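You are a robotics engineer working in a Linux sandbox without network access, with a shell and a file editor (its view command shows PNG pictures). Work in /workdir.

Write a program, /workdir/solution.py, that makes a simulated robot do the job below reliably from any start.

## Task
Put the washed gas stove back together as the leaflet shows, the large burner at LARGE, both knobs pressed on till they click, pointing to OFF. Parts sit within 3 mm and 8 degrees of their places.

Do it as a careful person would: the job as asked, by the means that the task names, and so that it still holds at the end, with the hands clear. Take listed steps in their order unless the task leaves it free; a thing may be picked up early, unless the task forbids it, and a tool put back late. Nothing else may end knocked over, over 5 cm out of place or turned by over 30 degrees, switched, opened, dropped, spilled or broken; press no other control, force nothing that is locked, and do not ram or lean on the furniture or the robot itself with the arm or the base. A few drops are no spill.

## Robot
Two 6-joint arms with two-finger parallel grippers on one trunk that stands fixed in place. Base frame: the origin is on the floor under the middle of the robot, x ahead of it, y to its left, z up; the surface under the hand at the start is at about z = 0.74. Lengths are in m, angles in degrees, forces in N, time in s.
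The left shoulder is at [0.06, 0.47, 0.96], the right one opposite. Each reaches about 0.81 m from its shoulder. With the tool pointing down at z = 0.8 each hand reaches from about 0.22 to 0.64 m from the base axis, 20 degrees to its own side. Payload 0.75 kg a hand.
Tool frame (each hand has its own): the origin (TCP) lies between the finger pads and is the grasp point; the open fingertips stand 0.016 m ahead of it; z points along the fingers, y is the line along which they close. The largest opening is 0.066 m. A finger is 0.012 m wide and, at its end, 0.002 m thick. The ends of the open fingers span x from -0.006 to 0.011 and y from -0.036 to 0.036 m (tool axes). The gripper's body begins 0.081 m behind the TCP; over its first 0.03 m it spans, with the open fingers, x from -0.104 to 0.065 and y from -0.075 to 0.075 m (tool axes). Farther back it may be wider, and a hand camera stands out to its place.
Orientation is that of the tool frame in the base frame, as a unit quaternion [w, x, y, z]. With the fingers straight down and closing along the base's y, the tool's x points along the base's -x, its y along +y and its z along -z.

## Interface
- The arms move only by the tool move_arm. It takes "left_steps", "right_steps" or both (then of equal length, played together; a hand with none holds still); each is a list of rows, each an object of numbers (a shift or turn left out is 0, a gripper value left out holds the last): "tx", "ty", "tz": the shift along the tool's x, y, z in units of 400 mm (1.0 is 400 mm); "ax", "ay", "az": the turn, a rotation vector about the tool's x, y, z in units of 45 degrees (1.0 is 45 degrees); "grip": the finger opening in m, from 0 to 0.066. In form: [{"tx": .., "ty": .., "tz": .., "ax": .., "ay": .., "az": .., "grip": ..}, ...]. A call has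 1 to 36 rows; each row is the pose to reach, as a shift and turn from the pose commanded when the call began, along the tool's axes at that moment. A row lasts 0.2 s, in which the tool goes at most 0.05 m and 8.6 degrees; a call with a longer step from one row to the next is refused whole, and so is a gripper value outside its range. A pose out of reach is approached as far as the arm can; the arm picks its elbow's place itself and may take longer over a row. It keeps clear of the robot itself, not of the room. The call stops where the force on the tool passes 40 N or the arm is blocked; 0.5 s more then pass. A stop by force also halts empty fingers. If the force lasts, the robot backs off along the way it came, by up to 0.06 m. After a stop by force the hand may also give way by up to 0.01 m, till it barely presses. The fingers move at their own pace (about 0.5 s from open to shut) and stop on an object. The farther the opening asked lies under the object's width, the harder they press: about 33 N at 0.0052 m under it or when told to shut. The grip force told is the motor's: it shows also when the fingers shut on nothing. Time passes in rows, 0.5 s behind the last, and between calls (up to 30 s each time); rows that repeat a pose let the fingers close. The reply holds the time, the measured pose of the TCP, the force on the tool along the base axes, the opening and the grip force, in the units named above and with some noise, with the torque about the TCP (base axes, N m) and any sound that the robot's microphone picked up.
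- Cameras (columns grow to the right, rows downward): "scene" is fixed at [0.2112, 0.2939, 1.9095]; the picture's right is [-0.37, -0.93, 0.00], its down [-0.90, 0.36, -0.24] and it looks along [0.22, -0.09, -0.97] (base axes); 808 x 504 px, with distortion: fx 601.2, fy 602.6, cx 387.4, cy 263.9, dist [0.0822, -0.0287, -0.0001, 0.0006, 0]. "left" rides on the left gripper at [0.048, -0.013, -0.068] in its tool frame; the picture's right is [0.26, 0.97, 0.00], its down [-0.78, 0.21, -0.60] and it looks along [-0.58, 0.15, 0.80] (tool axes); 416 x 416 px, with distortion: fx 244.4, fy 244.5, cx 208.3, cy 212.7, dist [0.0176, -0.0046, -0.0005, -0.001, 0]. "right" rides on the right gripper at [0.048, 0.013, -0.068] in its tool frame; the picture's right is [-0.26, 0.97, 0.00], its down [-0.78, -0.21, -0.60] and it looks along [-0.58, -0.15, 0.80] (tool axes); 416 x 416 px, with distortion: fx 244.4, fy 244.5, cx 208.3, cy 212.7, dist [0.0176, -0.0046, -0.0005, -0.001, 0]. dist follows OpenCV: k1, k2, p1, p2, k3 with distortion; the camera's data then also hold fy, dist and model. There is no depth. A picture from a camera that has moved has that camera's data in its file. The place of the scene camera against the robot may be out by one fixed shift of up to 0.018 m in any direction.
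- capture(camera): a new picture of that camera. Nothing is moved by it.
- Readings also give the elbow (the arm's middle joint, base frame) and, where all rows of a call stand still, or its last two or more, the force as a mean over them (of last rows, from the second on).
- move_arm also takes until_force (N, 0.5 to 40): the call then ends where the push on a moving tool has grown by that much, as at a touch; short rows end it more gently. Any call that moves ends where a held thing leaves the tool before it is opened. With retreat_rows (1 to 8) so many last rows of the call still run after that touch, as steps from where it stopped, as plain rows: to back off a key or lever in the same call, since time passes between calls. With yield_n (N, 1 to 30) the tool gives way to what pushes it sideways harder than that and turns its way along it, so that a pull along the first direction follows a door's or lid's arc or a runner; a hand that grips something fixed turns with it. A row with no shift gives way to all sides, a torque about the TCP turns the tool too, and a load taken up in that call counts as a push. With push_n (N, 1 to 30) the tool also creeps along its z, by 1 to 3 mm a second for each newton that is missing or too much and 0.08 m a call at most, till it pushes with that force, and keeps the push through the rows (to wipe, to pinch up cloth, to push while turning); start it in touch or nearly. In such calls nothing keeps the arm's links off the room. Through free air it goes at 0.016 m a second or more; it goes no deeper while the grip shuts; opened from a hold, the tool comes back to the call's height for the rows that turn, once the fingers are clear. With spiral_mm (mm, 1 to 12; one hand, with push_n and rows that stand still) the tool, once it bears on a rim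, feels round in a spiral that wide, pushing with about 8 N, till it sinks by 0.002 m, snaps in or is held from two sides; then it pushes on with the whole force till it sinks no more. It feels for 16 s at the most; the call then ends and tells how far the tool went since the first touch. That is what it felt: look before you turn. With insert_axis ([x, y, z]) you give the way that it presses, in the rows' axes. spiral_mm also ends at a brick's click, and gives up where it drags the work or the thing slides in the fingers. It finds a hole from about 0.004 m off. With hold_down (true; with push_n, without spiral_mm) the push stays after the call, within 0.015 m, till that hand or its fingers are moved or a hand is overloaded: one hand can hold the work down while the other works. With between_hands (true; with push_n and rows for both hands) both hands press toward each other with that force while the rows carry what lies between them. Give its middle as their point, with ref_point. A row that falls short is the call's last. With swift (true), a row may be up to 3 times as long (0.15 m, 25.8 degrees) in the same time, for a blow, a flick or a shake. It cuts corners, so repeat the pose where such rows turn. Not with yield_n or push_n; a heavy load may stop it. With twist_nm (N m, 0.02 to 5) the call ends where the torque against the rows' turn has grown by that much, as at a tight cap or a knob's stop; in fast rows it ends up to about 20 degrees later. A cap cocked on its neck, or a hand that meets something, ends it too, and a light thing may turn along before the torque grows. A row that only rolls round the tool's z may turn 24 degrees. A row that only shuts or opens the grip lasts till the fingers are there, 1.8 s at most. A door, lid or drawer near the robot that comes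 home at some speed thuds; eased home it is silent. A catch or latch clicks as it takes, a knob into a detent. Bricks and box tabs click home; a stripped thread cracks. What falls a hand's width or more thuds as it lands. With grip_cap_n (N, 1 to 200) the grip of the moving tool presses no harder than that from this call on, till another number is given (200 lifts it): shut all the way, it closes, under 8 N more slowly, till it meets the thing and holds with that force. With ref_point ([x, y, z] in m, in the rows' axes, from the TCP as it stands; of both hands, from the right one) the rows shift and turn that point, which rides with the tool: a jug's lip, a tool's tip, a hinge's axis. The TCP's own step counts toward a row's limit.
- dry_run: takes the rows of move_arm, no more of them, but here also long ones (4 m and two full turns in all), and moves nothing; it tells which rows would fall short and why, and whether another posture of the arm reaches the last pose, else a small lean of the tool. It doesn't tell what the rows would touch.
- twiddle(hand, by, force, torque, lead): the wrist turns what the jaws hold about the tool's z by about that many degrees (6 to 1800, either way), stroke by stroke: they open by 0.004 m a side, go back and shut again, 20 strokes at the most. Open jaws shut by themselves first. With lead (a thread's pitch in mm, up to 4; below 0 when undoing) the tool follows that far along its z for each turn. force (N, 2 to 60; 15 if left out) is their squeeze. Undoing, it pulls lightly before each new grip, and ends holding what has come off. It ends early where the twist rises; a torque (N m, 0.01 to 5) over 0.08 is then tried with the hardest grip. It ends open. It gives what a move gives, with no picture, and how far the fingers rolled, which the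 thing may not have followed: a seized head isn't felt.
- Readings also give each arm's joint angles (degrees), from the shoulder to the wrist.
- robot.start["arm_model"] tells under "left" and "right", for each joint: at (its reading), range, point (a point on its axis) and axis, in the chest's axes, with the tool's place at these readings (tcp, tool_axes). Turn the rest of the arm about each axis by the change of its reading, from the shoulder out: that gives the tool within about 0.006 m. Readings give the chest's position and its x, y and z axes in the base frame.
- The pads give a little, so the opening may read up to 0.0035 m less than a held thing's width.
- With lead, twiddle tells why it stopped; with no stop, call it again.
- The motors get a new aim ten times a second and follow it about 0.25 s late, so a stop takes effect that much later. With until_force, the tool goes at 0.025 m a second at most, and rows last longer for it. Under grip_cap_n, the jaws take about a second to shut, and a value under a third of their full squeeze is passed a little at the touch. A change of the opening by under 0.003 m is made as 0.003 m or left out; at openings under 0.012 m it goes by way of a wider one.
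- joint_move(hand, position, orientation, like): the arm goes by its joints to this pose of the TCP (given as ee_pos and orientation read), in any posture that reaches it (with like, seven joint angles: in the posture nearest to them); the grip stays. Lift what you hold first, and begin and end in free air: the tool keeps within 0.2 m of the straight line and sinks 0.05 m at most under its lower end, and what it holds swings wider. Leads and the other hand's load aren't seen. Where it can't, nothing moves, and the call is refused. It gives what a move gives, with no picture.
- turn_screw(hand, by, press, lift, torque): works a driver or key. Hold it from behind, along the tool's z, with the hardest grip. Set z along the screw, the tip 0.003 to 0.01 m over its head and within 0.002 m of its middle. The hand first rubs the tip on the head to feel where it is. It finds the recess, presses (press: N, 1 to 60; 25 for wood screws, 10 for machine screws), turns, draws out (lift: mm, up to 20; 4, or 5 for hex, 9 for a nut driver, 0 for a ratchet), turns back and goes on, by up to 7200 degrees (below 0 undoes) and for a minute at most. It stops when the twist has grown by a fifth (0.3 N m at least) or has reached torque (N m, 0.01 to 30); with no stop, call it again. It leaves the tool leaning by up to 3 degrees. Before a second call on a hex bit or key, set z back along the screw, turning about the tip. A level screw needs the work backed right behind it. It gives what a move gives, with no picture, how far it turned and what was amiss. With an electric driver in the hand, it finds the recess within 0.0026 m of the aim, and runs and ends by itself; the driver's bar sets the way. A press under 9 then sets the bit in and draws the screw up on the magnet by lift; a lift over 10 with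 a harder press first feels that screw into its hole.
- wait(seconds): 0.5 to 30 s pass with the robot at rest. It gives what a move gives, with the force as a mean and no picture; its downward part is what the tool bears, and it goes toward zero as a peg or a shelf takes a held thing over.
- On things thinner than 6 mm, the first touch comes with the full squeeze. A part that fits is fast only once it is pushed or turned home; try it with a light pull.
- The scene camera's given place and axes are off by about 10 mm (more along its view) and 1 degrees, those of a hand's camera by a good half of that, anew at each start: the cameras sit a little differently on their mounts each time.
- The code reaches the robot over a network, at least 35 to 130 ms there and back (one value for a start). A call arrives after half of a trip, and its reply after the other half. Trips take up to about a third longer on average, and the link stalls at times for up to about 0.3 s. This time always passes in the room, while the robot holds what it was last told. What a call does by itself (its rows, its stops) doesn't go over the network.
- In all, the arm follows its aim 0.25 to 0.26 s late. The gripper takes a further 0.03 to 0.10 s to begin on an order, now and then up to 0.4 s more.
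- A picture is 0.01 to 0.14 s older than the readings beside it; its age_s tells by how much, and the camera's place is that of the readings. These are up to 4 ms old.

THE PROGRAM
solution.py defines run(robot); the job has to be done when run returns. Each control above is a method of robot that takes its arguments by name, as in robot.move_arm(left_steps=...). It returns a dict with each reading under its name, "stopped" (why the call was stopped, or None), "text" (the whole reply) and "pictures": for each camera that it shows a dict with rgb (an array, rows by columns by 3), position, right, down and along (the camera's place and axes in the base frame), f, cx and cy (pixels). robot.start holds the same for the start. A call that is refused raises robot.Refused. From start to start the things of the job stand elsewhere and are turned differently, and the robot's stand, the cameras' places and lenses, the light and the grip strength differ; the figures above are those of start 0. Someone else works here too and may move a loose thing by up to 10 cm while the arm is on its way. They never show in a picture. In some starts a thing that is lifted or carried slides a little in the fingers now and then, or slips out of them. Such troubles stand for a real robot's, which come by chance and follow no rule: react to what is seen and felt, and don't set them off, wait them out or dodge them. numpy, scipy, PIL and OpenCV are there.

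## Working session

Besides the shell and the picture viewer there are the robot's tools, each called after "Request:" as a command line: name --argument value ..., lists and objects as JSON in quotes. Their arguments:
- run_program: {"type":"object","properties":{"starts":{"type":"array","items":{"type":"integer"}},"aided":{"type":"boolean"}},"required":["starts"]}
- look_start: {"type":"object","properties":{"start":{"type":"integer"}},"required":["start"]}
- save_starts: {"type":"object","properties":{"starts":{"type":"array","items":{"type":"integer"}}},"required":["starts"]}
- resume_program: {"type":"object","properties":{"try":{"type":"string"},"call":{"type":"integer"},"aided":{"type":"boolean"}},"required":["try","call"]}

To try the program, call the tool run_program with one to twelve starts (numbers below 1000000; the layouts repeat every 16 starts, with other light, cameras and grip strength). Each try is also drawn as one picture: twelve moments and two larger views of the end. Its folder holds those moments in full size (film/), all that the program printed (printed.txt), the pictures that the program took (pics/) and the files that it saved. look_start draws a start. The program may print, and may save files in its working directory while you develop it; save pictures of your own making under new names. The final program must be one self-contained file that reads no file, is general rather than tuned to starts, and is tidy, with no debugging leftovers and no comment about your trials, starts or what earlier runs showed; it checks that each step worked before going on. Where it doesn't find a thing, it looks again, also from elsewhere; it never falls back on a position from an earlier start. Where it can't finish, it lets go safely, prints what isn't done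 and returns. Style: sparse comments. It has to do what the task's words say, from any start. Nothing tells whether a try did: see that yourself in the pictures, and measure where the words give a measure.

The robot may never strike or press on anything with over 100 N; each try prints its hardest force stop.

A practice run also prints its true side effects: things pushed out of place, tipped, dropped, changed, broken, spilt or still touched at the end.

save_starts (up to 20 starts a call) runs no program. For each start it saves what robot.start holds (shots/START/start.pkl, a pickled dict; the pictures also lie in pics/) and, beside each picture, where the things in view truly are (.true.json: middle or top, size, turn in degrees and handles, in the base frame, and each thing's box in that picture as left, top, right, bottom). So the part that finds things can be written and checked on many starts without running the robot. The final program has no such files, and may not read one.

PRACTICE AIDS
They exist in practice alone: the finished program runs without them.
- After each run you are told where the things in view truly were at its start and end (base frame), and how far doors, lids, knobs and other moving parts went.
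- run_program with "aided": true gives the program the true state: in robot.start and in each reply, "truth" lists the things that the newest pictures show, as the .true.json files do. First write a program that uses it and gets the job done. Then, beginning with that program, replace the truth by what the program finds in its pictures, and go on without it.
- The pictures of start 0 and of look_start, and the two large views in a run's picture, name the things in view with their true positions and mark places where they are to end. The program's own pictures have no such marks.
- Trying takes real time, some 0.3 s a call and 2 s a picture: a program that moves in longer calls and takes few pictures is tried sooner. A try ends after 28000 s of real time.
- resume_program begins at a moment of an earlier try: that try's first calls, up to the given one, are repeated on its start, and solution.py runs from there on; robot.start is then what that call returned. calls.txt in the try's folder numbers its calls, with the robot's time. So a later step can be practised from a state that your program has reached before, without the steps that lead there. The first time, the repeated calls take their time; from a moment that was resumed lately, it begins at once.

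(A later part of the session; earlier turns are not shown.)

```bash
cd /workdir && ls -la . src dev tmp runs && cat src/a_geom.py
```

```text
.:
total 44
drwxr-xr-x  9 agent agent 4096 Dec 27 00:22 .
drwxr-xr-x 22 root  root  4096 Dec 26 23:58 ..
drwxr-xr-x  2 agent agent 4096 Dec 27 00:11 dev
drwxr-xr-x  2 agent agent 4096 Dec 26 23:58 pics
drwxr-xr-x  7 agent agent 4096 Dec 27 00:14 runs
drwxr-xr-x 22 agent agent 4096 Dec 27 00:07 shots
-rw-r--r--  1 agent agent 8143 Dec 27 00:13 solution.py
drwxr-xr-x  2 agent agent 4096 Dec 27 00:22 src
drwxr-xr-x  3 agent agent 4096 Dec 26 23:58 start0
drwxr-xr-x  2 agent agent 4096 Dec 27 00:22 tmp

dev:
total 44
drwxr-xr-x 2 agent agent  4096 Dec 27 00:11 .
drwxr-xr-x 9 agent agent  4096 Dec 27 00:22 ..
-rw-r--r-- 1 agent agent  2794 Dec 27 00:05 base0.py
-rw-r--r-- 1 agent agent  4760 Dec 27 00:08 base1.py
-rw-r--r-- 1 agent agent   924 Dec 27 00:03 geo.py
-rw-r--r-- 1 agent agent   681 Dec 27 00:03 mont.py
-rw-r--r-- 1 agent agent 12542 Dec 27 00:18 vis1.py

runs:
total 28
drwxr-xr-x 7 agent agent 4096 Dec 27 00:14 .
drwxr-xr-x 9 agent agent 4096 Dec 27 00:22 ..
drwxr-xr-x 3 agent agent 4096 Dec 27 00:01 002_start8
drwxr-xr-x 4 agent agent 4096 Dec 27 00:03 003_start0
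drwxr-xr-x 4 agent agent 4096 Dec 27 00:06 004_start11
drwxr-xr-x 4 agent agent 4096 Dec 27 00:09 006_start4
drwxr-xr-x 4 agent agent 4096 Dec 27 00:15 007_start0

src:
total 36
drwxr-xr-x 2 agent agent  4096 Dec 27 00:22 .
drwxr-xr-x 9 agent agent  4096 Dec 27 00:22 ..
-rw-r--r-- 1 agent agent 10230 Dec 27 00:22 a_geom.py
-rw-r--r-- 1 agent agent 12440 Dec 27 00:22 b_vision.py

tmp:
total 153764
drwxr-xr-x 2 agent agent     4096 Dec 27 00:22 .
drwxr-xr-x 9 agent agent     4096 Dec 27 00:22 ..
-rw-r--r-- 1 agent agent  1699941 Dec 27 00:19 a.png
-rw-r--r-- 1 agent agent     2545 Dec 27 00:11 cal.py
-rw-r--r-- 1 agent agent     1186 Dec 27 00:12 cal2.py
-rw-r--r-- 1 agent agent     2021 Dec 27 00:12 cal3.py
-rw-r--r-- 1 agent agent 73491830 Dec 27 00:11 cal4.pkl
-rw-r--r-- 1 agent agent 73492017 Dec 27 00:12 cal4b.pkl
-rw-r--r-- 1 agent agent     1255 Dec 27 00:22 det.py
-rw-r--r-- 1 agent agent     2086 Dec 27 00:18 fing.py
-rw-r--r-- 1 agent agent      944 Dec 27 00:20 fr.py
-rw-r--r-- 1 agent agent      240 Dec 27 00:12 g.npy
-rw-r--r-- 1 agent agent  2123246 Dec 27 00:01 m0.png
-rw-r--r-- 1 agent agent  2190262 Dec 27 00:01 m1.png
-rw-r--r-- 1 agent agent  2274410 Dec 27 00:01 m2.png
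-rw-r--r-- 1 agent agent  2100380 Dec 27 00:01 m3.png
-rw-r--r-- 1 agent agent     3602 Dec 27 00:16 parts.py
-rw-r--r-- 1 agent agent      609 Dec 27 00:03 t.py
-rw-r--r-- 1 agent agent    17673 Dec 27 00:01 truth.txt
"""Puts a two-burner gas stove back together in the order of its leaflet.

Every part is found and followed by fitting the outline of a simple solid model to
the pictures. The arms calibrate themselves on the stove first; each part is then
steered onto its seat by the hand camera and checked after it has been let go.
"""
import cv2
import numpy as np
from scipy.optimize import least_squares
from scipy.spatial.transform import Rotation

MM = 1e-3
DEG = np.pi / 180
BOARD_Z = 0.746
DECK = 0.056


class Miss(Exception):
    """A step did not work and has to be tried afresh."""


# ---------------------------------------------------------------- poses

def rx(a):
    c, s = np.cos(a * DEG), np.sin(a * DEG)
    return np.array([[1, 0, 0], [0, c, -s], [0, s, c]])


def ry(a):
    c, s = np.cos(a * DEG), np.sin(a * DEG)
    return np.array([[c, 0, s], [0, 1, 0], [-s, 0, c]])


def rz(a):
    c, s = np.cos(a * DEG), np.sin(a * DEG)
    return np.array([[c, -s, 0], [s, c, 0], [0, 0, 1]])


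def rotvec(R):
    return Rotation.from_matrix(R).as_rotvec()


def pose(R=None, p=(0, 0, 0)):
    T = np.eye(4)
    if R is not None:
        T[:3, :3] = R
    T[:3, 3] = p
    return T


def shift(x=0.0, y=0.0, z=0.0):
    return pose(None, (x, y, z))


def inv(T):
    return pose(T[:3, :3].T, -T[:3, :3].T @ T[:3, 3])


def apply(T, X):
    return np.asarray(X, float) @ T[:3, :3].T + T[:3, 3]


def nudge(x):
    return pose(cv2.Rodrigues(np.asarray(x[3:6], float))[0], x[:3])


def between(A, B, f):
    turn = cv2.Rodrigues(rotvec(A[:3, :3].T @ B[:3, :3]) * f)[0]
    return pose(A[:3, :3] @ turn, A[:3, 3] + f * (B[:3, 3] - A[:3, 3]))


def yaw_of(T):
    return np.arctan2(T[1, 0] - T[0, 1], T[0, 0] + T[1, 1]) / DEG


def lean_of(T):
    return np.arccos(np.clip(T[2, 2], -1, 1)) / DEG


def level(T):
    return pose(rz(yaw_of(T)), T[:3, 3])


def wrap(a, period=360):
    return (a + period / 2) % period - period / 2


def pointing(azimuth, tilt):
    """Tool axes for fingers that lean `tilt` degrees from straight down toward `azimuth`."""
    return rz(azimuth) @ ry(-tilt) @ np.diag([-1.0, 1.0, -1.0])


def spread(*sigmas):
    """Prior of a pose from three shifts in mm and three turns in degrees."""
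    return np.array(sigmas, float) * [MM, MM, MM, DEG, DEG, DEG]


def grid(*axes):
    return np.stack(np.meshgrid(*axes), -1).reshape(-1, len(axes))


# ---------------------------------------------------------------- solids (given in mm)

# How each material looks: brightness, red against blue, red against green.
ANY, BLACK, BRASS, STEEL, ALU, BOARD, BLUE, RED, WHITE = range(9)
LOOK = np.array([[1.15, 0.15, 0.1], [0.3, 0.12, 0.1], [0.9, 0.85, 0.4], [1.2, 0.28, 0.2],
                 [1.15, 0.2, 0.12], [1.15, -0.08, -0.1], [0.85, -0.65, -0.35],
                 [0.4, 0.6, 0.9], [1.6, 0.15, 0.1]])


class Tube:
    def __init__(self, material, r, z0, z1, bore=0.0, at=(0, 0)):
        self.material = material
        self.r, self.z0, self.z1, self.bore = r * MM, z0 * MM, z1 * MM, bore * MM
        self.centre = np.array([*at, 0.0]) * MM
        n = int(np.clip(3 * r, 32, 120))
        a = np.arange(n) * 2 * np.pi / n
        out, along = np.c_[np.cos(a), np.sin(a), 0 * a], np.c_[-np.sin(a), np.cos(a), 0 * a]
        self.flat = z1 - z0 < 0.3
        rims = [(r, z) for r in (self.r, self.bore) if r for z in (self.z0, self.z1)[self.flat:]]
        self.points = np.vstack([out * r + [0, 0, z] for r, z in rims]) + self.centre
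        self.steps = np.vstack([along * r * 2 * np.pi / n for r, _ in rims])

    def hit(self, eye, d):
        o = eye - self.centre
        a = d[:, 0] ** 2 + d[:, 1] ** 2 + 1e-12
        b, c = (o[0] * d[:, 0] + o[1] * d[:, 1]) / a, (o[0] ** 2 + o[1] ** 2) / a
        dz = np.where(np.abs(d[:, 2]) < 1e-9, 1e-9, d[:, 2])
        ta, tb = (self.z0 - o[2]) / dz, (self.z1 - o[2]) / dz
        half = np.sqrt(np.maximum(b * b - c + self.r ** 2 / a, 0))
        t0, t1 = np.maximum(np.minimum(ta, tb), -b - half), np.minimum(np.maximum(ta, tb), -b + half)
        if self.bore:
            half = np.sqrt(np.maximum(b * b - c + self.bore ** 2 / a, 0))
            t0 = np.where(np.abs(t0 + b) < half, half - b, t0)
        return np.where((t0 < t1) & (t0 > 0), t0, np.inf)

    def edges(self, eye):
        o = eye - self.centre
        far = np.hypot(o[0], o[1])
        if self.flat or far < self.r * 1.05:
            return self.points, self.steps
        n = max(2, int((self.z1 - self.z0) / (1.2 * MM)))
        z = np.tile(self.z0 + (np.arange(n) + 0.5) / n * (self.z1 - self.z0), 2)
        a = np.repeat(np.arctan2(o[1], o[0]) + np.array([-1, 1]) * np.arccos(self.r / far), n)
        sides = np.c_[self.r * np.cos(a), self.r * np.sin(a), z] + self.centre
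        up = np.tile([0, 0, (self.z1 - self.z0) / n], (2 * n, 1))
        return np.vstack([self.points, sides]), np.vstack([self.steps, up])


class Box:
    """A box, or a frustum where `top` gives other x and y bounds for its upper face."""

    def __init__(self, material, lo, hi, marks, yaw=0, top=None):
        self.material = material
        x0, y0, x1, y1 = top or (lo[0], lo[1], hi[0], hi[1])
        V = [(x, y, lo[2]) for y in (lo[1], hi[1]) for x in (lo[0], hi[0])]
        V = np.array(V + [(x, y, hi[2]) for y in (y0, y1) for x in (x0, x1)]) @ rz(yaw).T * MM
        a, b, c = V[np.array([(0, 2, 4), (1, 3, 5), (0, 1, 4), (2, 3, 6), (0, 1, 2), (4, 5, 6)]).T]
        N = np.cross(b - a, c - a)
        self.normals = N * (np.sign((N * (a - V.mean(0))).sum(1)) / np.linalg.norm(N, axis=1))[:, None]
        self.offsets = (self.normals * a).sum(1)
        runs = [(V[i], (V[i | bit] - V[i]) / n, k) for bit, n in zip((1, 2, 4), marks)
                for i in range(8) if not i & bit for k in range(n)]
        self.points = np.array([v + (k + 0.5) * e for v, e, k in runs]).reshape(-1, 3)
        self.steps = np.array([e for _, e, _ in runs]).reshape(-1, 3)

    def hit(self, eye, d):
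        k = d @ self.normals.T
        t = (self.offsets - self.normals @ eye) / np.where(np.abs(k) < 1e-9, 1e-9, k)
        t0, t1 = np.where(k <= -1e-9, t, -np.inf).max(1), np.where(k > -1e-9, t, np.inf).min(1)
        return np.where((t0 < t1) & (t0 > 0), t0, np.inf)

    def edges(self, eye):
        return self.points, self.steps


def finger_model(opening):
    w, body = opening / MM / 2, []
    for s in (1, -1):
        for z0, z1, marks in ((-30, 16, (8, 0, 40)), (-62, -30, (0, 0, 0))):
            ends = []
            for z in (z0, z1):
                f = (16 - z) / 46
                y = sorted((s * (w + 0.1 + 4.35 * f), s * (w + 1.85 + 19.6 * f)))
                ends.append((-2.2 - 16 * f, y[0], 7.8 + 9.4 * f, y[1]))
            body.append(Box(BLACK, (*ends[0][:2], z0), (*ends[0][2:], z1), marks, top=ends[1]))
    return body


# The stove's frame: origin in the middle of its deck, x toward its back, y to its left.
JET_X, SPINDLE_X, BURNER_Y, DOT_Y = 28.8, -86.2, 100.0, 167.4
HALF_DEPTH, HALF_WIDTH = 115.7, 201.6
TABLE = [Box(BOARD, (-330, -440, -62), (350, 440, -DECK / MM), (0, 0, 0))]


def stove_model(large):
    x, y = HALF_DEPTH, HALF_WIDTH
    body = [Box(STEEL, (-x, -y, -2), (x, y, 0), (40, 70, 0)),
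            Box(RED, (3 - x, 3 - y, -45), (x - 3, y - 3, -2), (0, 0, 0))]
    for s in (1, -1):
        body += [Tube(BRASS, 13.4, 0, 15.6, at=(JET_X, s * BURNER_Y)),
                 Tube(BRASS, 12.3, 15.6, 16.7, at=(JET_X, s * BURNER_Y)),
                 Tube(BLACK, 10.5, 0, 3.3, at=(SPINDLE_X, s * BURNER_Y)),
                 Tube(STEEL, 3.8, 3.3, 15.5, at=(SPINDLE_X, s * BURNER_Y)),
                 Tube(BLUE, 7.9 if s == large else 5.5, 0, 0.1, at=(SPINDLE_X, s * DOT_Y))]
    return body


class Kind:
    """A sort of part, in mm.

    period: turn in degrees after which it looks the same (0: round); grips: pad point and
    azimuth of the hand in the part's frame; width: thickness between the pads; seat: height
    of its foot over the deck when fitted; entry: how far over that it meets what guides it.
    """

    def __init__(self, name, body, radius, height, period, grips, width, seat, entry):
        self.name, self.body, self.period = name, body, period
        self.radius, self.height, self.width = radius * MM, height * MM, width * MM
        self.grips = [(np.array(p) * MM, azimuth) for p, azimuth in grips]
        self.seat, self.entry = seat * MM, entry * MM
        self.material = body[0].material
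        self.opening = min(0.066, self.width + 0.018)


def base_kind(size, r):
    body = [Tube(ALU, 19.6, 0, 18), Tube(ALU, r, 18, 23.7), Tube(ALU, 9.2, 23.7, 29.4, 5.6),
            Tube(BLACK, 5.6, 29.2, 29.3)]
    return Kind(size + " burner base", body, r, 29.5, 0, [((0, 0, 20.5), 0)], 2 * r, 2, 14.7)


def ring_kind(size, r):
    body = [Tube(BRASS, r, 0, 12.7, 10.8)]
    return Kind(size + " flame ring", body, r, 12.7, 0, [((0, 0, 9.5), 0)], 2 * r, 25.7, 5.8)


def cap_kind(size, r):
    body = [Tube(BLACK, r, 9.5, 15.1), Tube(BLACK, 9, 0, 9.5)]
    return Kind(size + " burner cap", body, r, 15.5, 0, [((0, 0, 12), 0)], 2 * r, 28.9, 9.5)


PAN = Kind("drip pan", [Tube(BLACK, 59.5, 0, 11.6, 57), Tube(BLACK, 57, 0, 1.6, 15.3)], 59.5, 11.6, 0,
           [((0, 58.2, 11), 0), ((0, -58.2, 11), 0)], 2.5, 0, 16.7)
SUPPORT = Kind("pan support", [Tube(BLACK, 68.1, 0, 9.2, 61)]
               + [Box(BLACK, (61.7, -3.3, 9.2), (68.2, 3.3, 47), (0, 0, 14), a) for a in range(0, 360, 90)]
               + [Box(BLACK, (34.5, -3.3, 47), (68.2, 3.3, 60.8), (14, 3, 6), a) for a in range(0, 360, 90)],
               68.5, 61, 90, [((-46, 0, 54), 0)], 6.6, 0, 11.6)
KNOB = Kind("knob", [Tube(BLACK, 18.5, 0, 5.1), Box(BLACK, (-17.5, -6.5, 5.1), (17.5, 6.5, 24.6), (20, 8, 10)),
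                     Box(WHITE, (2.7, -1.8, 24.6), (16.6, 1.8, 24.8), (12, 3, 0))],
            18.5, 24.8, 360, [((0, 0, 19), 0), ((0, 0, 19), 180)], 13, 3.3, 12.2)
BASES = base_kind("large", 28), base_kind("small", 21)
RINGS = ring_kind("large", 26.6), ring_kind("small", 19.6)
CAPS = cap_kind("large", 29), cap_kind("small", 22)
# The leaflet's steps, each as (part for the large burner, part for the small one).
STEPS = [(PAN, PAN), BASES, RINGS, CAPS, (SUPPORT, SUPPORT), (KNOB, KNOB)]
KINDS = [PAN, *BASES, *RINGS, *CAPS, SUPPORT, KNOB]
```

```bash
cd /workdir && cat src/b_vision.py
```

```text
# ---------------------------------------------------------------- fitting outlines
# A scene is a list of (body, pose in the camera's frame).

class Picture:
    def __init__(self, data):
        self.rgb = np.asarray(data["rgb"])
        self.size = np.array(self.rgb.shape[1::-1])
        U, _, V = np.linalg.svd(np.stack([data["right"], data["down"], data["along"]], 1))
        self.T = pose(U @ V, data["position"])
        self.K = np.array([[data["f"], 0, data["cx"]], [0, data.get("fy", data["f"]), data["cy"]], [0, 0, 1.0]])
        self.dist = np.array(data.get("dist", np.zeros(5)), float)
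        r, g, b = cv2.split(cv2.GaussianBlur(self.rgb.astype(np.float32), (0, 0), 0.7))
        total = r + g + b
        self.look = np.dstack([total / 300, 2 * (r - b) / (total + 40), 3 * (r - g) / (total + 40)])

    def pixels(self, X):
        z = np.maximum(X[..., 2], 1e-3)
        x, y = np.clip(X[..., 0] / z, -1.3, 1.3), np.clip(X[..., 1] / z, -1.3, 1.3)
        k1, k2, p1, p2, k3 = self.dist
        r2 = x * x + y * y
        g = 1 + r2 * (k1 + r2 * (k2 + r2 * k3))
        u, v = x * g + 2 * p1 * x * y + p2 * (r2 + 2 * x * x), y * g + p1 * (r2 + 2 * y * y) + 2 * p2 * x * y
        return np.stack([self.K[0, 0] * u + self.K[0, 2], self.K[1, 1] * v + self.K[1, 2]], -1)

    def rays(self, uv):
        xy = cv2.undistortPoints(np.asarray(uv, float).reshape(-1, 1, 2), self.K, self.dist).reshape(-1, 2)
        return np.c_[xy, np.ones(len(xy))]

    def within(self, uv, border=4):
        return ((uv > border) & (uv < self.size - 1 - border)).all(-1)


def sample(image, uv):
    return cv2.remap(image, uv.astype(np.float32), None, cv2.INTER_LINEAR, borderMode=cv2.BORDER_REPLICATE)


def cast(scene, rays):
    depth, material = np.full(len(rays), np.inf), np.full(len(rays), ANY)
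    for body, T in scene:
        eye, d = inv(T)[:3, 3], rays @ T[:3, :3]
        for solid in body:
            t = solid.hit(eye, d)
            nearer = t < depth
            depth[nearer], material[nearer] = t[nearer], solid.material
    return depth, material


class Outline:
    """The edge points of one body that should show, with the change of look across each."""

    def __init__(self, pic, scene, index):
        body, T = scene[index]
        eye = inv(T)[:3, 3]
        P, steps = map(np.vstack, zip(*(solid.edges(eye) for solid in body)))
        X = apply(T, P)
        uv = pic.pixels(X)
        along = (pic.pixels(apply(T, P + 0.01 * steps)) - uv) * 100
        length = np.linalg.norm(along, axis=1) + 1e-9
        normal, jump = np.c_[-along[:, 1], along[:, 0]] / length[:, None], np.zeros_like(P)
        k = np.flatnonzero((X[:, 2] > 0.02) & pic.within(uv))
        if len(k):
            rays = np.vstack([X[k] / X[k, 2:], pic.rays(uv[k] + 0.25 * normal[k]), pic.rays(uv[k] - 0.25 * normal[k])])
            depth, material = (a.reshape(3, -1) for a in cast(scene, rays))
            jump[k] = LOOK[material[1]] - LOOK[material[2]]
            k = k[(depth[0] > X[k, 2] - 0.6 * MM) & (np.linalg.norm(jump[k], axis=1) > 0.25)]
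        self.index, self.P, self.uv, self.normal = index, P[k], uv[k], normal[k]
        self.jump = jump[k] / (jump[k] ** 2).sum(1)[:, None]
        self.span = np.minimum(length[k] / 2.5, 1)

    def seek(self, pic, reach):
        """Finds the best edge within `reach` pixels across each point."""
        s = np.arange(-reach - 1, reach + 1.01, 0.5)
        line = self.uv[:, None] + s[None, :, None] * self.normal[:, None]
        side = self.normal[:, None, ::-1] * [1, -1]
        profile = sum(sample(pic.look, line + a * side) for a in (-1, 0, 1)) / 3
        g, s = np.einsum("nsc,nc->ns", profile[:, 2:] - profile[:, :-2], self.jump), s[1:-1]
        peaks = g[:, 1:-1] * ((g[:, 1:-1] >= g[:, 2:]) & (g[:, 1:-1] > g[:, :-2]))
        rows, j = np.arange(len(g)), np.argmax(peaks * np.exp(-0.7 * (s[1:-1] / reach) ** 2), 1)
        a, b, c = g[rows, j], g[rows, j + 1], g[rows, j + 2]
        offset = s[j + 1] + 0.25 * np.clip((a - c) / np.minimum(a - 2 * b + c, -1e-6), -1, 1)
        self.found = self.uv + offset[:, None] * self.normal
        self.weight = np.clip(peaks[rows, j] / 0.15 - 0.25, 0, 1) * self.span

    def misfit(self, pic, scene):
        return ((pic.pixels(apply(scene[self.index][1], self.P)) - self.found) * self.normal).sum(1)


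def scan(pic, scene, index, shifts, turns=(0,), blur=1.5):
    """Tries a body at all shifts and turns about its z, in its own frame; gives the best move."""
    soft = cv2.GaussianBlur(pic.look, (0, 0), blur)
    gx, gy = (cv2.Sobel(soft, -1, *k, scale=0.3 * blur) for k in ((1, 0), (0, 1)))
    body, T = scene[index]
    best, move = -1.0, np.eye(4)
    for turn in turns:
        o = Outline(pic, scene[:index] + [(body, T @ pose(rz(turn)))] + scene[index + 1:], index)
        if len(o.P) < 8:
            continue
        k = slice(None, None, 1 + len(o.P) // 250)
        uv = pic.pixels(apply(T, (o.P[k] @ rz(turn).T)[None] + shifts[:, None]))
        g = sample(gx, uv) * o.normal[k, :1] + sample(gy, uv) * o.normal[k, 1:]
        score = (np.clip((g * o.jump[k]).sum(2), 0, 0.6) * pic.within(uv, 1)) @ o.span[k] / (o.span[k].sum() + 5)
        if score.max() > best:
            best, move = score.max(), pose(rz(turn), shifts[score.argmax()])
    return move


class Fit:
    """Robust fit of the parameters x of build(x), a scene whose first `count` bodies are measured.

    match[i]: share of body i's outline that lies on an edge; seen[i]: length of that outline.
    """

    def __init__(self, pic, build, sigma, count=1, reaches=(6, 4, 3, 2)):
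        unit = np.eye(len(sigma))
        u, H = np.zeros(len(sigma)), unit
        for reach in reaches:
            self.match, self.seen = np.zeros(count), np.zeros(count)
            scene = build(u * sigma)
            outlines = [o for o in (Outline(pic, scene, i) for i in range(count)) if len(o.P)]
            if not outlines:
                break
            for o in outlines:
                o.seek(pic, reach)

            def misfit(u):
                scene = build(u * sigma)
                return np.concatenate([o.misfit(pic, scene) for o in outlines])

            r, weight = misfit(u), np.concatenate([o.weight for o in outlines])
            J = np.stack([(misfit(u + 1e-3 * e) - r) * 1e3 for e in unit], 1)
            step = np.zeros(len(u))
            for scale in np.geomspace(reach, max(0.6, reach / 5), 6):
                w = weight / (1 + ((r + J @ step) / scale) ** 2) ** 2 / 1.2 ** 2
                H = J.T @ (J * w[:, None]) + unit
                step = -np.linalg.solve(H, J.T @ (w * r) + u)
            u = u + step
            scene = build(u * sigma)
            for o in outlines:
                self.seen[o.index] = o.span.sum()
                self.match[o.index] = o.weight @ (np.abs(o.misfit(pic, scene)) < 1) / (o.span.sum() + 3)
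        self.x, self.cov = u * sigma, np.linalg.inv(H) * np.outer(sigma, sigma)
        self.scene = build(self.x)


def fit_body(pic, body, T, others, sigma, reaches=(6, 4, 3, 2)):
    """Refines the pose T (camera frame) of one body among others that stay."""
    fit = Fit(pic, lambda x: [(body, T @ nudge(x))] + others, sigma, 1, reaches)
    return fit.scene[0][1], fit


def find_stove(pic, camera, others):
    """Finds the two blue dots of the deck; the bigger one marks LARGE. Gives (match, pose, side)."""
    blue = (pic.look[..., 1] < -0.36) & (pic.look[..., 0] > 0.35)
    _, _, stats, centres = cv2.connectedComponentsWithStats(blue.astype(np.uint8))
    dots = []
    for area, uv in sorted(zip(stats[1:, 4], centres[1:]), key=lambda d: -d[0])[:6]:
        ray = camera[:3, :3] @ pic.rays(uv)[0]
        if ray[2] < -0.1:
            depth = (BOARD_Z + DECK - camera[2, 3]) / ray[2]
            dots.append((camera[:3, 3] + ray * depth, area * depth ** 2 / -ray[2]))
    best = 0.0, None, 1
    for left, left_area in dots:
        for right, right_area in dots:
            d = left - right
            if abs(np.linalg.norm(d) - 2 * DOT_Y * MM) < 0.04:
                large = 1 if left_area > right_area else -1
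                T = pose(rz(np.arctan2(-d[0], d[1]) / DEG), (left + right) / 2) @ shift(-SPINDLE_X * MM)
                T, fit = fit_body(pic, stove_model(large), inv(camera) @ T, others + [(TABLE, inv(camera) @ T)],
                                  spread(10, 10, 15, 1.5, 1.5, 2), (8, 6, 4, 3, 2))
                best = max(best, (fit.match[0], camera @ T, large), key=lambda b: b[0])
    return best


class TopView:
    """A picture laid flat on a level plane, with what each spot looks like."""
    CELL = 2 * MM

    def __init__(self, pic, camera, z, others):
        self.xs, self.ys = np.arange(0.16, 1.0, self.CELL), np.arange(-0.7, 0.9, self.CELL)
        X = apply(inv(camera), np.stack(np.broadcast_arrays(self.xs[:, None], self.ys[None], z), -1))
        uv = pic.pixels(X)
        shown = (X[..., 2] > 0.03) & pic.within(uv, 2)
        coarse = grid(np.arange(0, pic.size[0], 4.0), np.arange(0, pic.size[1], 4.0))
        hidden = np.isfinite(cast(others, pic.rays(coarse))[0]).reshape(-1, len(np.arange(0, pic.size[0], 4)))
        shown &= sample(cv2.dilate(hidden.astype(np.float32), np.ones((3, 3))), uv / 4) < 0.5
        bright, warm, _ = cv2.split(sample(pic.look, uv))
        bluish = shown & (warm < 0.06) & (bright > 0.6)
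        light, tint = (np.median(bright[bluish]), np.median(warm[bluish])) if bluish.sum() > 500 else (1.15, -0.08)
        black = np.clip((0.62 - bright / light) / 0.15, 0, 1)
        brass = np.clip((warm - tint - 0.55) / 0.2, 0, 1) * (bright > 0.35 * light)
        alu = np.clip((warm - tint - 0.07) / 0.08, 0, 1) * (1 - black) * (1 - brass)
        self.maps = {m: (v * shown).astype(np.float32) for m, v in ((BLACK, black), (BRASS, brass), (ALU, alu))}
        self.board = (shown * np.clip(1 - black - brass - alu, 0, 1)).astype(np.float32)

    def mean_over(self, image, inner, outer):
        n = int(outer / self.CELL) + 1
        r = np.hypot(*np.mgrid[-n:n + 1, -n:n + 1]) * self.CELL
        ring = ((r >= inner) & (r <= outer)).astype(np.float32)
        return cv2.filter2D(image, -1, ring / ring.sum(), borderType=cv2.BORDER_CONSTANT)

    def candidates(self, kind, count=5):
        """Spots where a disc or ring of the part's colour and size lies, best first."""
        own, r = self.maps[kind.material], kind.radius
        inner = {SUPPORT: 0.061, PAN: 0.02}.get(kind, 0.012 if kind in RINGS else 0)
        score = self.mean_over(own, inner, r - MM) - self.mean_over(own, r + 3 * MM, r + 9 * MM)
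        if kind is SUPPORT:
            score -= self.mean_over(own, 0.02, 0.055)
        spots = []
        while len(spots) < count and score.max() > 0.2:
            i, j = np.unravel_index(score.argmax(), score.shape)
            spots.append((score[i, j], self.xs[i], self.ys[j]))
            cv2.circle(score, (int(j), int(i)), int(r / self.CELL), 0, -1)
        return spots


def home_in(pic, kind, T, others, across, sigma, heights=(0,), turns=None):
    """Searches `across` mm round a part's pose T (camera frame) and fits it there."""
    if turns is None:
        turns = np.arange(0, kind.period, 7.5 if kind is SUPPORT else 15) if kind.period else (0,)
    cell = max(1.5, 2.5 * T[2, 3] / pic.K[0, 0] / MM / 2)
    steps = np.arange(-across, across + 0.1, cell)
    T = T @ scan(pic, [(kind.body, T)] + others, 0, grid(steps, steps, heights) * MM, turns,
                 1.0 if T[2, 3] > 0.5 else 2.0)
    sigma = sigma * [1, 1, 1, 1, 1, 1 if kind.period else 1e-6]
    return fit_body(pic, kind.body, T, others, sigma, (3, 2, 2) if T[2, 3] > 0.5 else (7, 5, 3, 2))


def find_parts(pic, camera, z, others, backdrop, kinds=KINDS):
    """All parts that stand on the plane at height z, as (score, kind, pose), best first."""
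    view, found = TopView(pic, camera, z + 0.014, others), []
    for kind in kinds:
        for score, x, y in view.candidates(kind):
            T, fit = home_in(pic, kind, inv(camera) @ shift(x, y, z), others + backdrop, 9, spread(5, 5, 2, 0.3, 0.3, 8))
            if fit.match[0] > 0.4 and fit.seen[0] > 10:
                found.append((fit.match[0] + score, kind, level(camera @ T)))
    kept = []
    for score, kind, T in sorted(found, key=lambda f: -f[0]):
        if all(np.linalg.norm((T - U)[:2, 3]) > 0.75 * (kind.radius + k.radius) for _, k, U in kept):
            kept.append((score, kind, T))
    return kept, view
```

```bash
cd /workdir && cat dev/base1.py && cat dev/geo.py dev/mont.py && cat tmp/det.py
```

```text
import pickle, time
import numpy as np
from scipy.spatial.transform import Rotation as Rot

DOWN = np.diag([-1.0, 1.0, -1.0])
LOG = []
def rz(d):
    c, s = np.cos(np.radians(d)), np.sin(np.radians(d)); return np.array([[c, -s, 0], [s, c, 0], [0, 0, 1]])
def ry(d):
    c, s = np.cos(np.radians(d)), np.sin(np.radians(d)); return np.array([[c, 0, s], [0, 1, 0], [-s, 0, c]])
def rx(d):
    c, s = np.cos(np.radians(d)), np.sin(np.radians(d)); return np.array([[1, 0, 0], [0, c, -s], [0, s, c]])
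def qmat(q): return Rot.from_quat([q[1], q[2], q[3], q[0]]).as_matrix()
def rv(R): return Rot.from_matrix(R).as_rotvec(degrees=True)
SH = {'left': np.array([0.06, 0.47, 0.96]), 'right': np.array([0.06, -0.47, 0.96])}
L1, L2, L3, BEND = np.hypot(0.3, 0.05955), 0.3, 0.2, np.degrees(np.arctan2(0.05955, 0.3))
M = ry(-90) @ DOWN
def fk(side, q):
    R = rz(q[0]); p = SH[side] + R @ ry(q[1] + BEND) @ [0, 0, L1]
    R = R @ ry(q[1] + q[2] - 90); p = p + R[:, 0] * L2
    R = R @ rx(q[3]) @ ry(q[4]) @ rx(q[5])
    return p + R[:, 0] * L3, R @ M
def ik(side, p, R):
    w = np.asarray(p) - L3 * R[:, 2] - SH[side]; d = np.linalg.norm(w)
    if d > L1 + L2: return None
    q0 = np.degrees(np.arctan2(w[1], w[0]))
    bend = np.degrees(np.arccos((d * d - L1 * L1 - L2 * L2) / (2 * L1 * L2)))
    q1 = np.degrees(np.arctan2(np.hypot(w[0], w[1]), w[2]) - np.arccos((d * d + L1 * L1 - L2 * L2) / (2 * L1 * d))) - BEND
    q2 = bend + BEND
    W = (rz(q0) @ ry(q1 + q2 - 90)).T @ R @ M.T
    q4 = np.degrees(np.arccos(np.clip(W[0, 0], -1, 1)))
    q3 = np.degrees(np.arctan2(W[1, 0], -W[2, 0])); q5 = np.degrees(np.arctan2(W[0, 1], W[0, 2]))
    return np.array([q0, q1, q2, q3, q4, q5])
def joints(side, r):
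    q = np.array(r[side + '_joint angles'], float)[[0, 1, 3, 4, 5, 6]]
    return q * ([-1, 1, 1, -1, 1, -1] if side == 'left' else 1)
def ori(az, tilt): return rz(az) @ ry(-tilt) @ DOWN
def azi(side, p): return np.degrees(np.arctan2(p[1] - SH[side][1], p[0] - SH[side][0]))

class Arm:
    def __init__(s, robot, side):
        s.robot, s.side = robot, side
        s.last = robot.start
        s.p, s.R = s.meas()
    def meas(s):
        return np.array(s.last[s.side + '_ee_pos']), qmat(s.last[s.side + '_orientation'])
    def row(s, p, R, grip=None):
        t, w = s.R.T @ (p - s.p) / 0.4, rv(s.R.T @ R) / 45
        r = dict(zip(('tx', 'ty', 'tz', 'ax', 'ay', 'az'), map(float, [*t, *w])))
        if grip is not None: r['grip'] = grip
        return r
    def send(s, poses, tag='', grip=None, **kw):
        s.last = s.robot.move_arm(**{s.side + '_steps': [s.row(p, R, grip) for p, R in poses]}, **kw)
        s.p, s.R = poses[-1]
        mp, mR = s.meas()
        extra = [l for l in s.last['text'].split('\n') if not l.startswith(('left_', 'right_', 'chest', 'clock', 'left joints', 'right joints', 'stops so'))]
        qc = ik(s.side, s.p, s.R)
        print(tag, s.side[0], s.last['clock'], s.p.round(4), 'err', ((mp - s.p) * 1000).round(1), 'dq', None if qc is None else (joints(s.side, s.last) - qc).round(2), 'F', s.last[s.side + '_contact_force'], s.last[s.side + '_gripper_width'], extra or '')
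        LOG.append((tag, s.side, s.p.copy(), s.R.copy(), s.last))
        if s.last['stopped'] or 'out of reach' in s.last['text']: s.p, s.R = mp, mR
        return s.last
    def go(s, p, R=None, tag='', step=0.03, turn=6.0, grip=None, hold=0, **kw):
        R = s.R if R is None else R; p = np.array(p, float)
        a = rv(s.R.T @ R)
        n = int(max(1, np.ceil(np.linalg.norm(p - s.p) / step), np.ceil(np.linalg.norm(a) / turn)))
        return s.send([(s.p + (p - s.p) * k / n, s.R @ Rot.from_rotvec(a * k / n, degrees=True).as_matrix()) for k in list(range(1, n + 1)) + [n] * hold], tag, grip, **kw)
    def goq(s, q, tag='', hold=0, rate=5.0):
        q0 = ik(s.side, s.p, s.R)
        n = int(max(1, np.ceil(np.abs(q - q0).max() / rate)))
        while True:
            P = [fk(s.side, q0 + (q - q0) * k / n) for k in range(n + 1)]
            if all(np.linalg.norm(a[0] - b[0]) < 0.045 and np.linalg.norm(rv(a[1].T @ b[1])) < 8 for a, b in zip(P, P[1:])): break
            n += 1
        P = P[1:] + [P[-1]] * hold
        while P:
            r = s.send(P[:36], tag); P = P[36:]
        return r
    def cap(s, tag, cam=None):
        r = s.robot.capture(camera=cam or s.side)
        LOG.append((tag, cam or s.side, s.p.copy(), s.R.copy(), dict(s.last, **r)))
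        return r
    def sync(s, p, R):
        q = Rot.from_matrix(R).as_quat()
        s.last = s.robot.joint_move(hand=s.side, position=[float(v) for v in p], orientation=[float(q[3]), *map(float, q[:3])])
        s.p, s.R = np.array(p, float), R
        print('sync', (s.meas()[0] - p).round(4), s.last['clock'])
def dump():
    pickle.dump(LOG, open('log.pkl', 'wb'))
import numpy as np, cv2, pickle, json
def K(p): return np.array([[p['f'],0,p['cx']],[0,p['fy'],p['cy']],[0,0,1.]])
def Rc(p): return np.stack([p['right'],p['down'],p['along']],1)
def ray(p,uv):
    n=cv2.undistortPoints(np.array(uv,float).reshape(-1,1,2),K(p),np.array(p['dist'],float)).reshape(-1,2)
    return np.c_[n,np.ones(len(n))]@Rc(p).T
def onz(p,uv,z):
    d=ray(p,uv); return p['position']+d*((z-p['position'][2])/d[:,2])[:,None]
def proj(p,X):
    c=(np.array(X,float).reshape(-1,3)-p['position'])@Rc(p)
    return cv2.projectPoints(c,np.zeros(3),np.zeros(3),K(p),np.array(p['dist'],float))[0].reshape(-1,2)
def truth(s):
    T={}
    for c in ['scene','left','right']:
        for t in json.load(open(f'/workdir/shots/{s}/pics/000_{c}.true.json'))['things']:
            T[(t['name'],tuple(t['centre']))]=t
    return list(T.values())
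def start(s): return pickle.load(open(f'/workdir/shots/{s}/start.pkl','rb'))
import sys, cv2, numpy as np
def mont(ims, out, cols=4, labels=None, scale=1.0):
    ims=[cv2.resize(i,None,fx=scale,fy=scale,interpolation=cv2.INTER_CUBIC if scale>1 else cv2.INTER_AREA) if scale!=1 else i.copy() for i in ims]
    h=max(i.shape[0] for i in ims); w=max(i.shape[1] for i in ims)
    rows=(len(ims)+cols-1)//cols
    W=np.zeros((rows*h,min(cols,len(ims))*w,3),np.uint8)
    for k,i in enumerate(ims):
        if i.ndim==2: i=np.dstack([i]*3)
        i=np.ascontiguousarray(i)
        if labels: cv2.putText(i,str(labels[k]),(3,14),0,0.5,(255,255,0),1)
        W[(k//cols)*h:(k//cols)*h+i.shape[0],(k%cols)*w:(k%cols)*w+i.shape[1]]=i
    cv2.imwrite(out,W[...,::-1])
import sys,time; sys.path.insert(0,'dev')
import geo
exec(open('src/a_geom.py').read()+open('src/b_vision.py').read())
for s in list(range(16))+[16,19,23,35]:
    t0=time.time(); d=geo.start(s); pic=Picture(d['pictures']['scene']); TR=geo.truth(s)
    st=[t for t in TR if 'gas stove' in t['name']][0]; R=rz(st['yaw']+90); TS=pose(R,np.array(st['centre'])*[1,1,0]+[0,0,.802]+R@[-0.007,0,0])
    m,S,large=find_stove(pic,pic.T,[])
    if S is None:
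        body=stove_model(1); T=inv(pic.T)@TS; T=T@scan(pic,[(body,T)],0,grid(np.arange(-50,50,3.),np.arange(-50,50,3.),[0])*MM,(-2,-1,0,1,2))
        T,f=fit_body(pic,body,T,[(TABLE,T)],spread(10,10,15,1.5,1.5,2),(8,6,4,3,2)); S=pic.T@T
    body=stove_model(1); T0=inv(pic.T)@S
    cam=TS@inv(T0)
    K,view=find_parts(pic,cam,.746,[(body,T0)],[(TABLE,T0)])
    out=[]
    for sc,k,T in K:
        t=min(TR,key=lambda t:np.linalg.norm(T[:2,3]-t['centre'][:2])); e=np.linalg.norm(T[:2,3]-t['centre'][:2])*1e3
        ok=k.name in t['name'] and e<15
        out.append(f"{sc:.1f}/{e:.0f}"+(f"y{wrap(yaw_of(T)-t['yaw'],k.period):.0f}" if k.period else '') if ok else f"BAD({k.name},{sc:.2f},{T[:2,3].round(2)},{t['name'] if e<30 else ''})")
    print(s,round(m,2),large,f'{time.time()-t0:.1f}s',' '.join(out))
```

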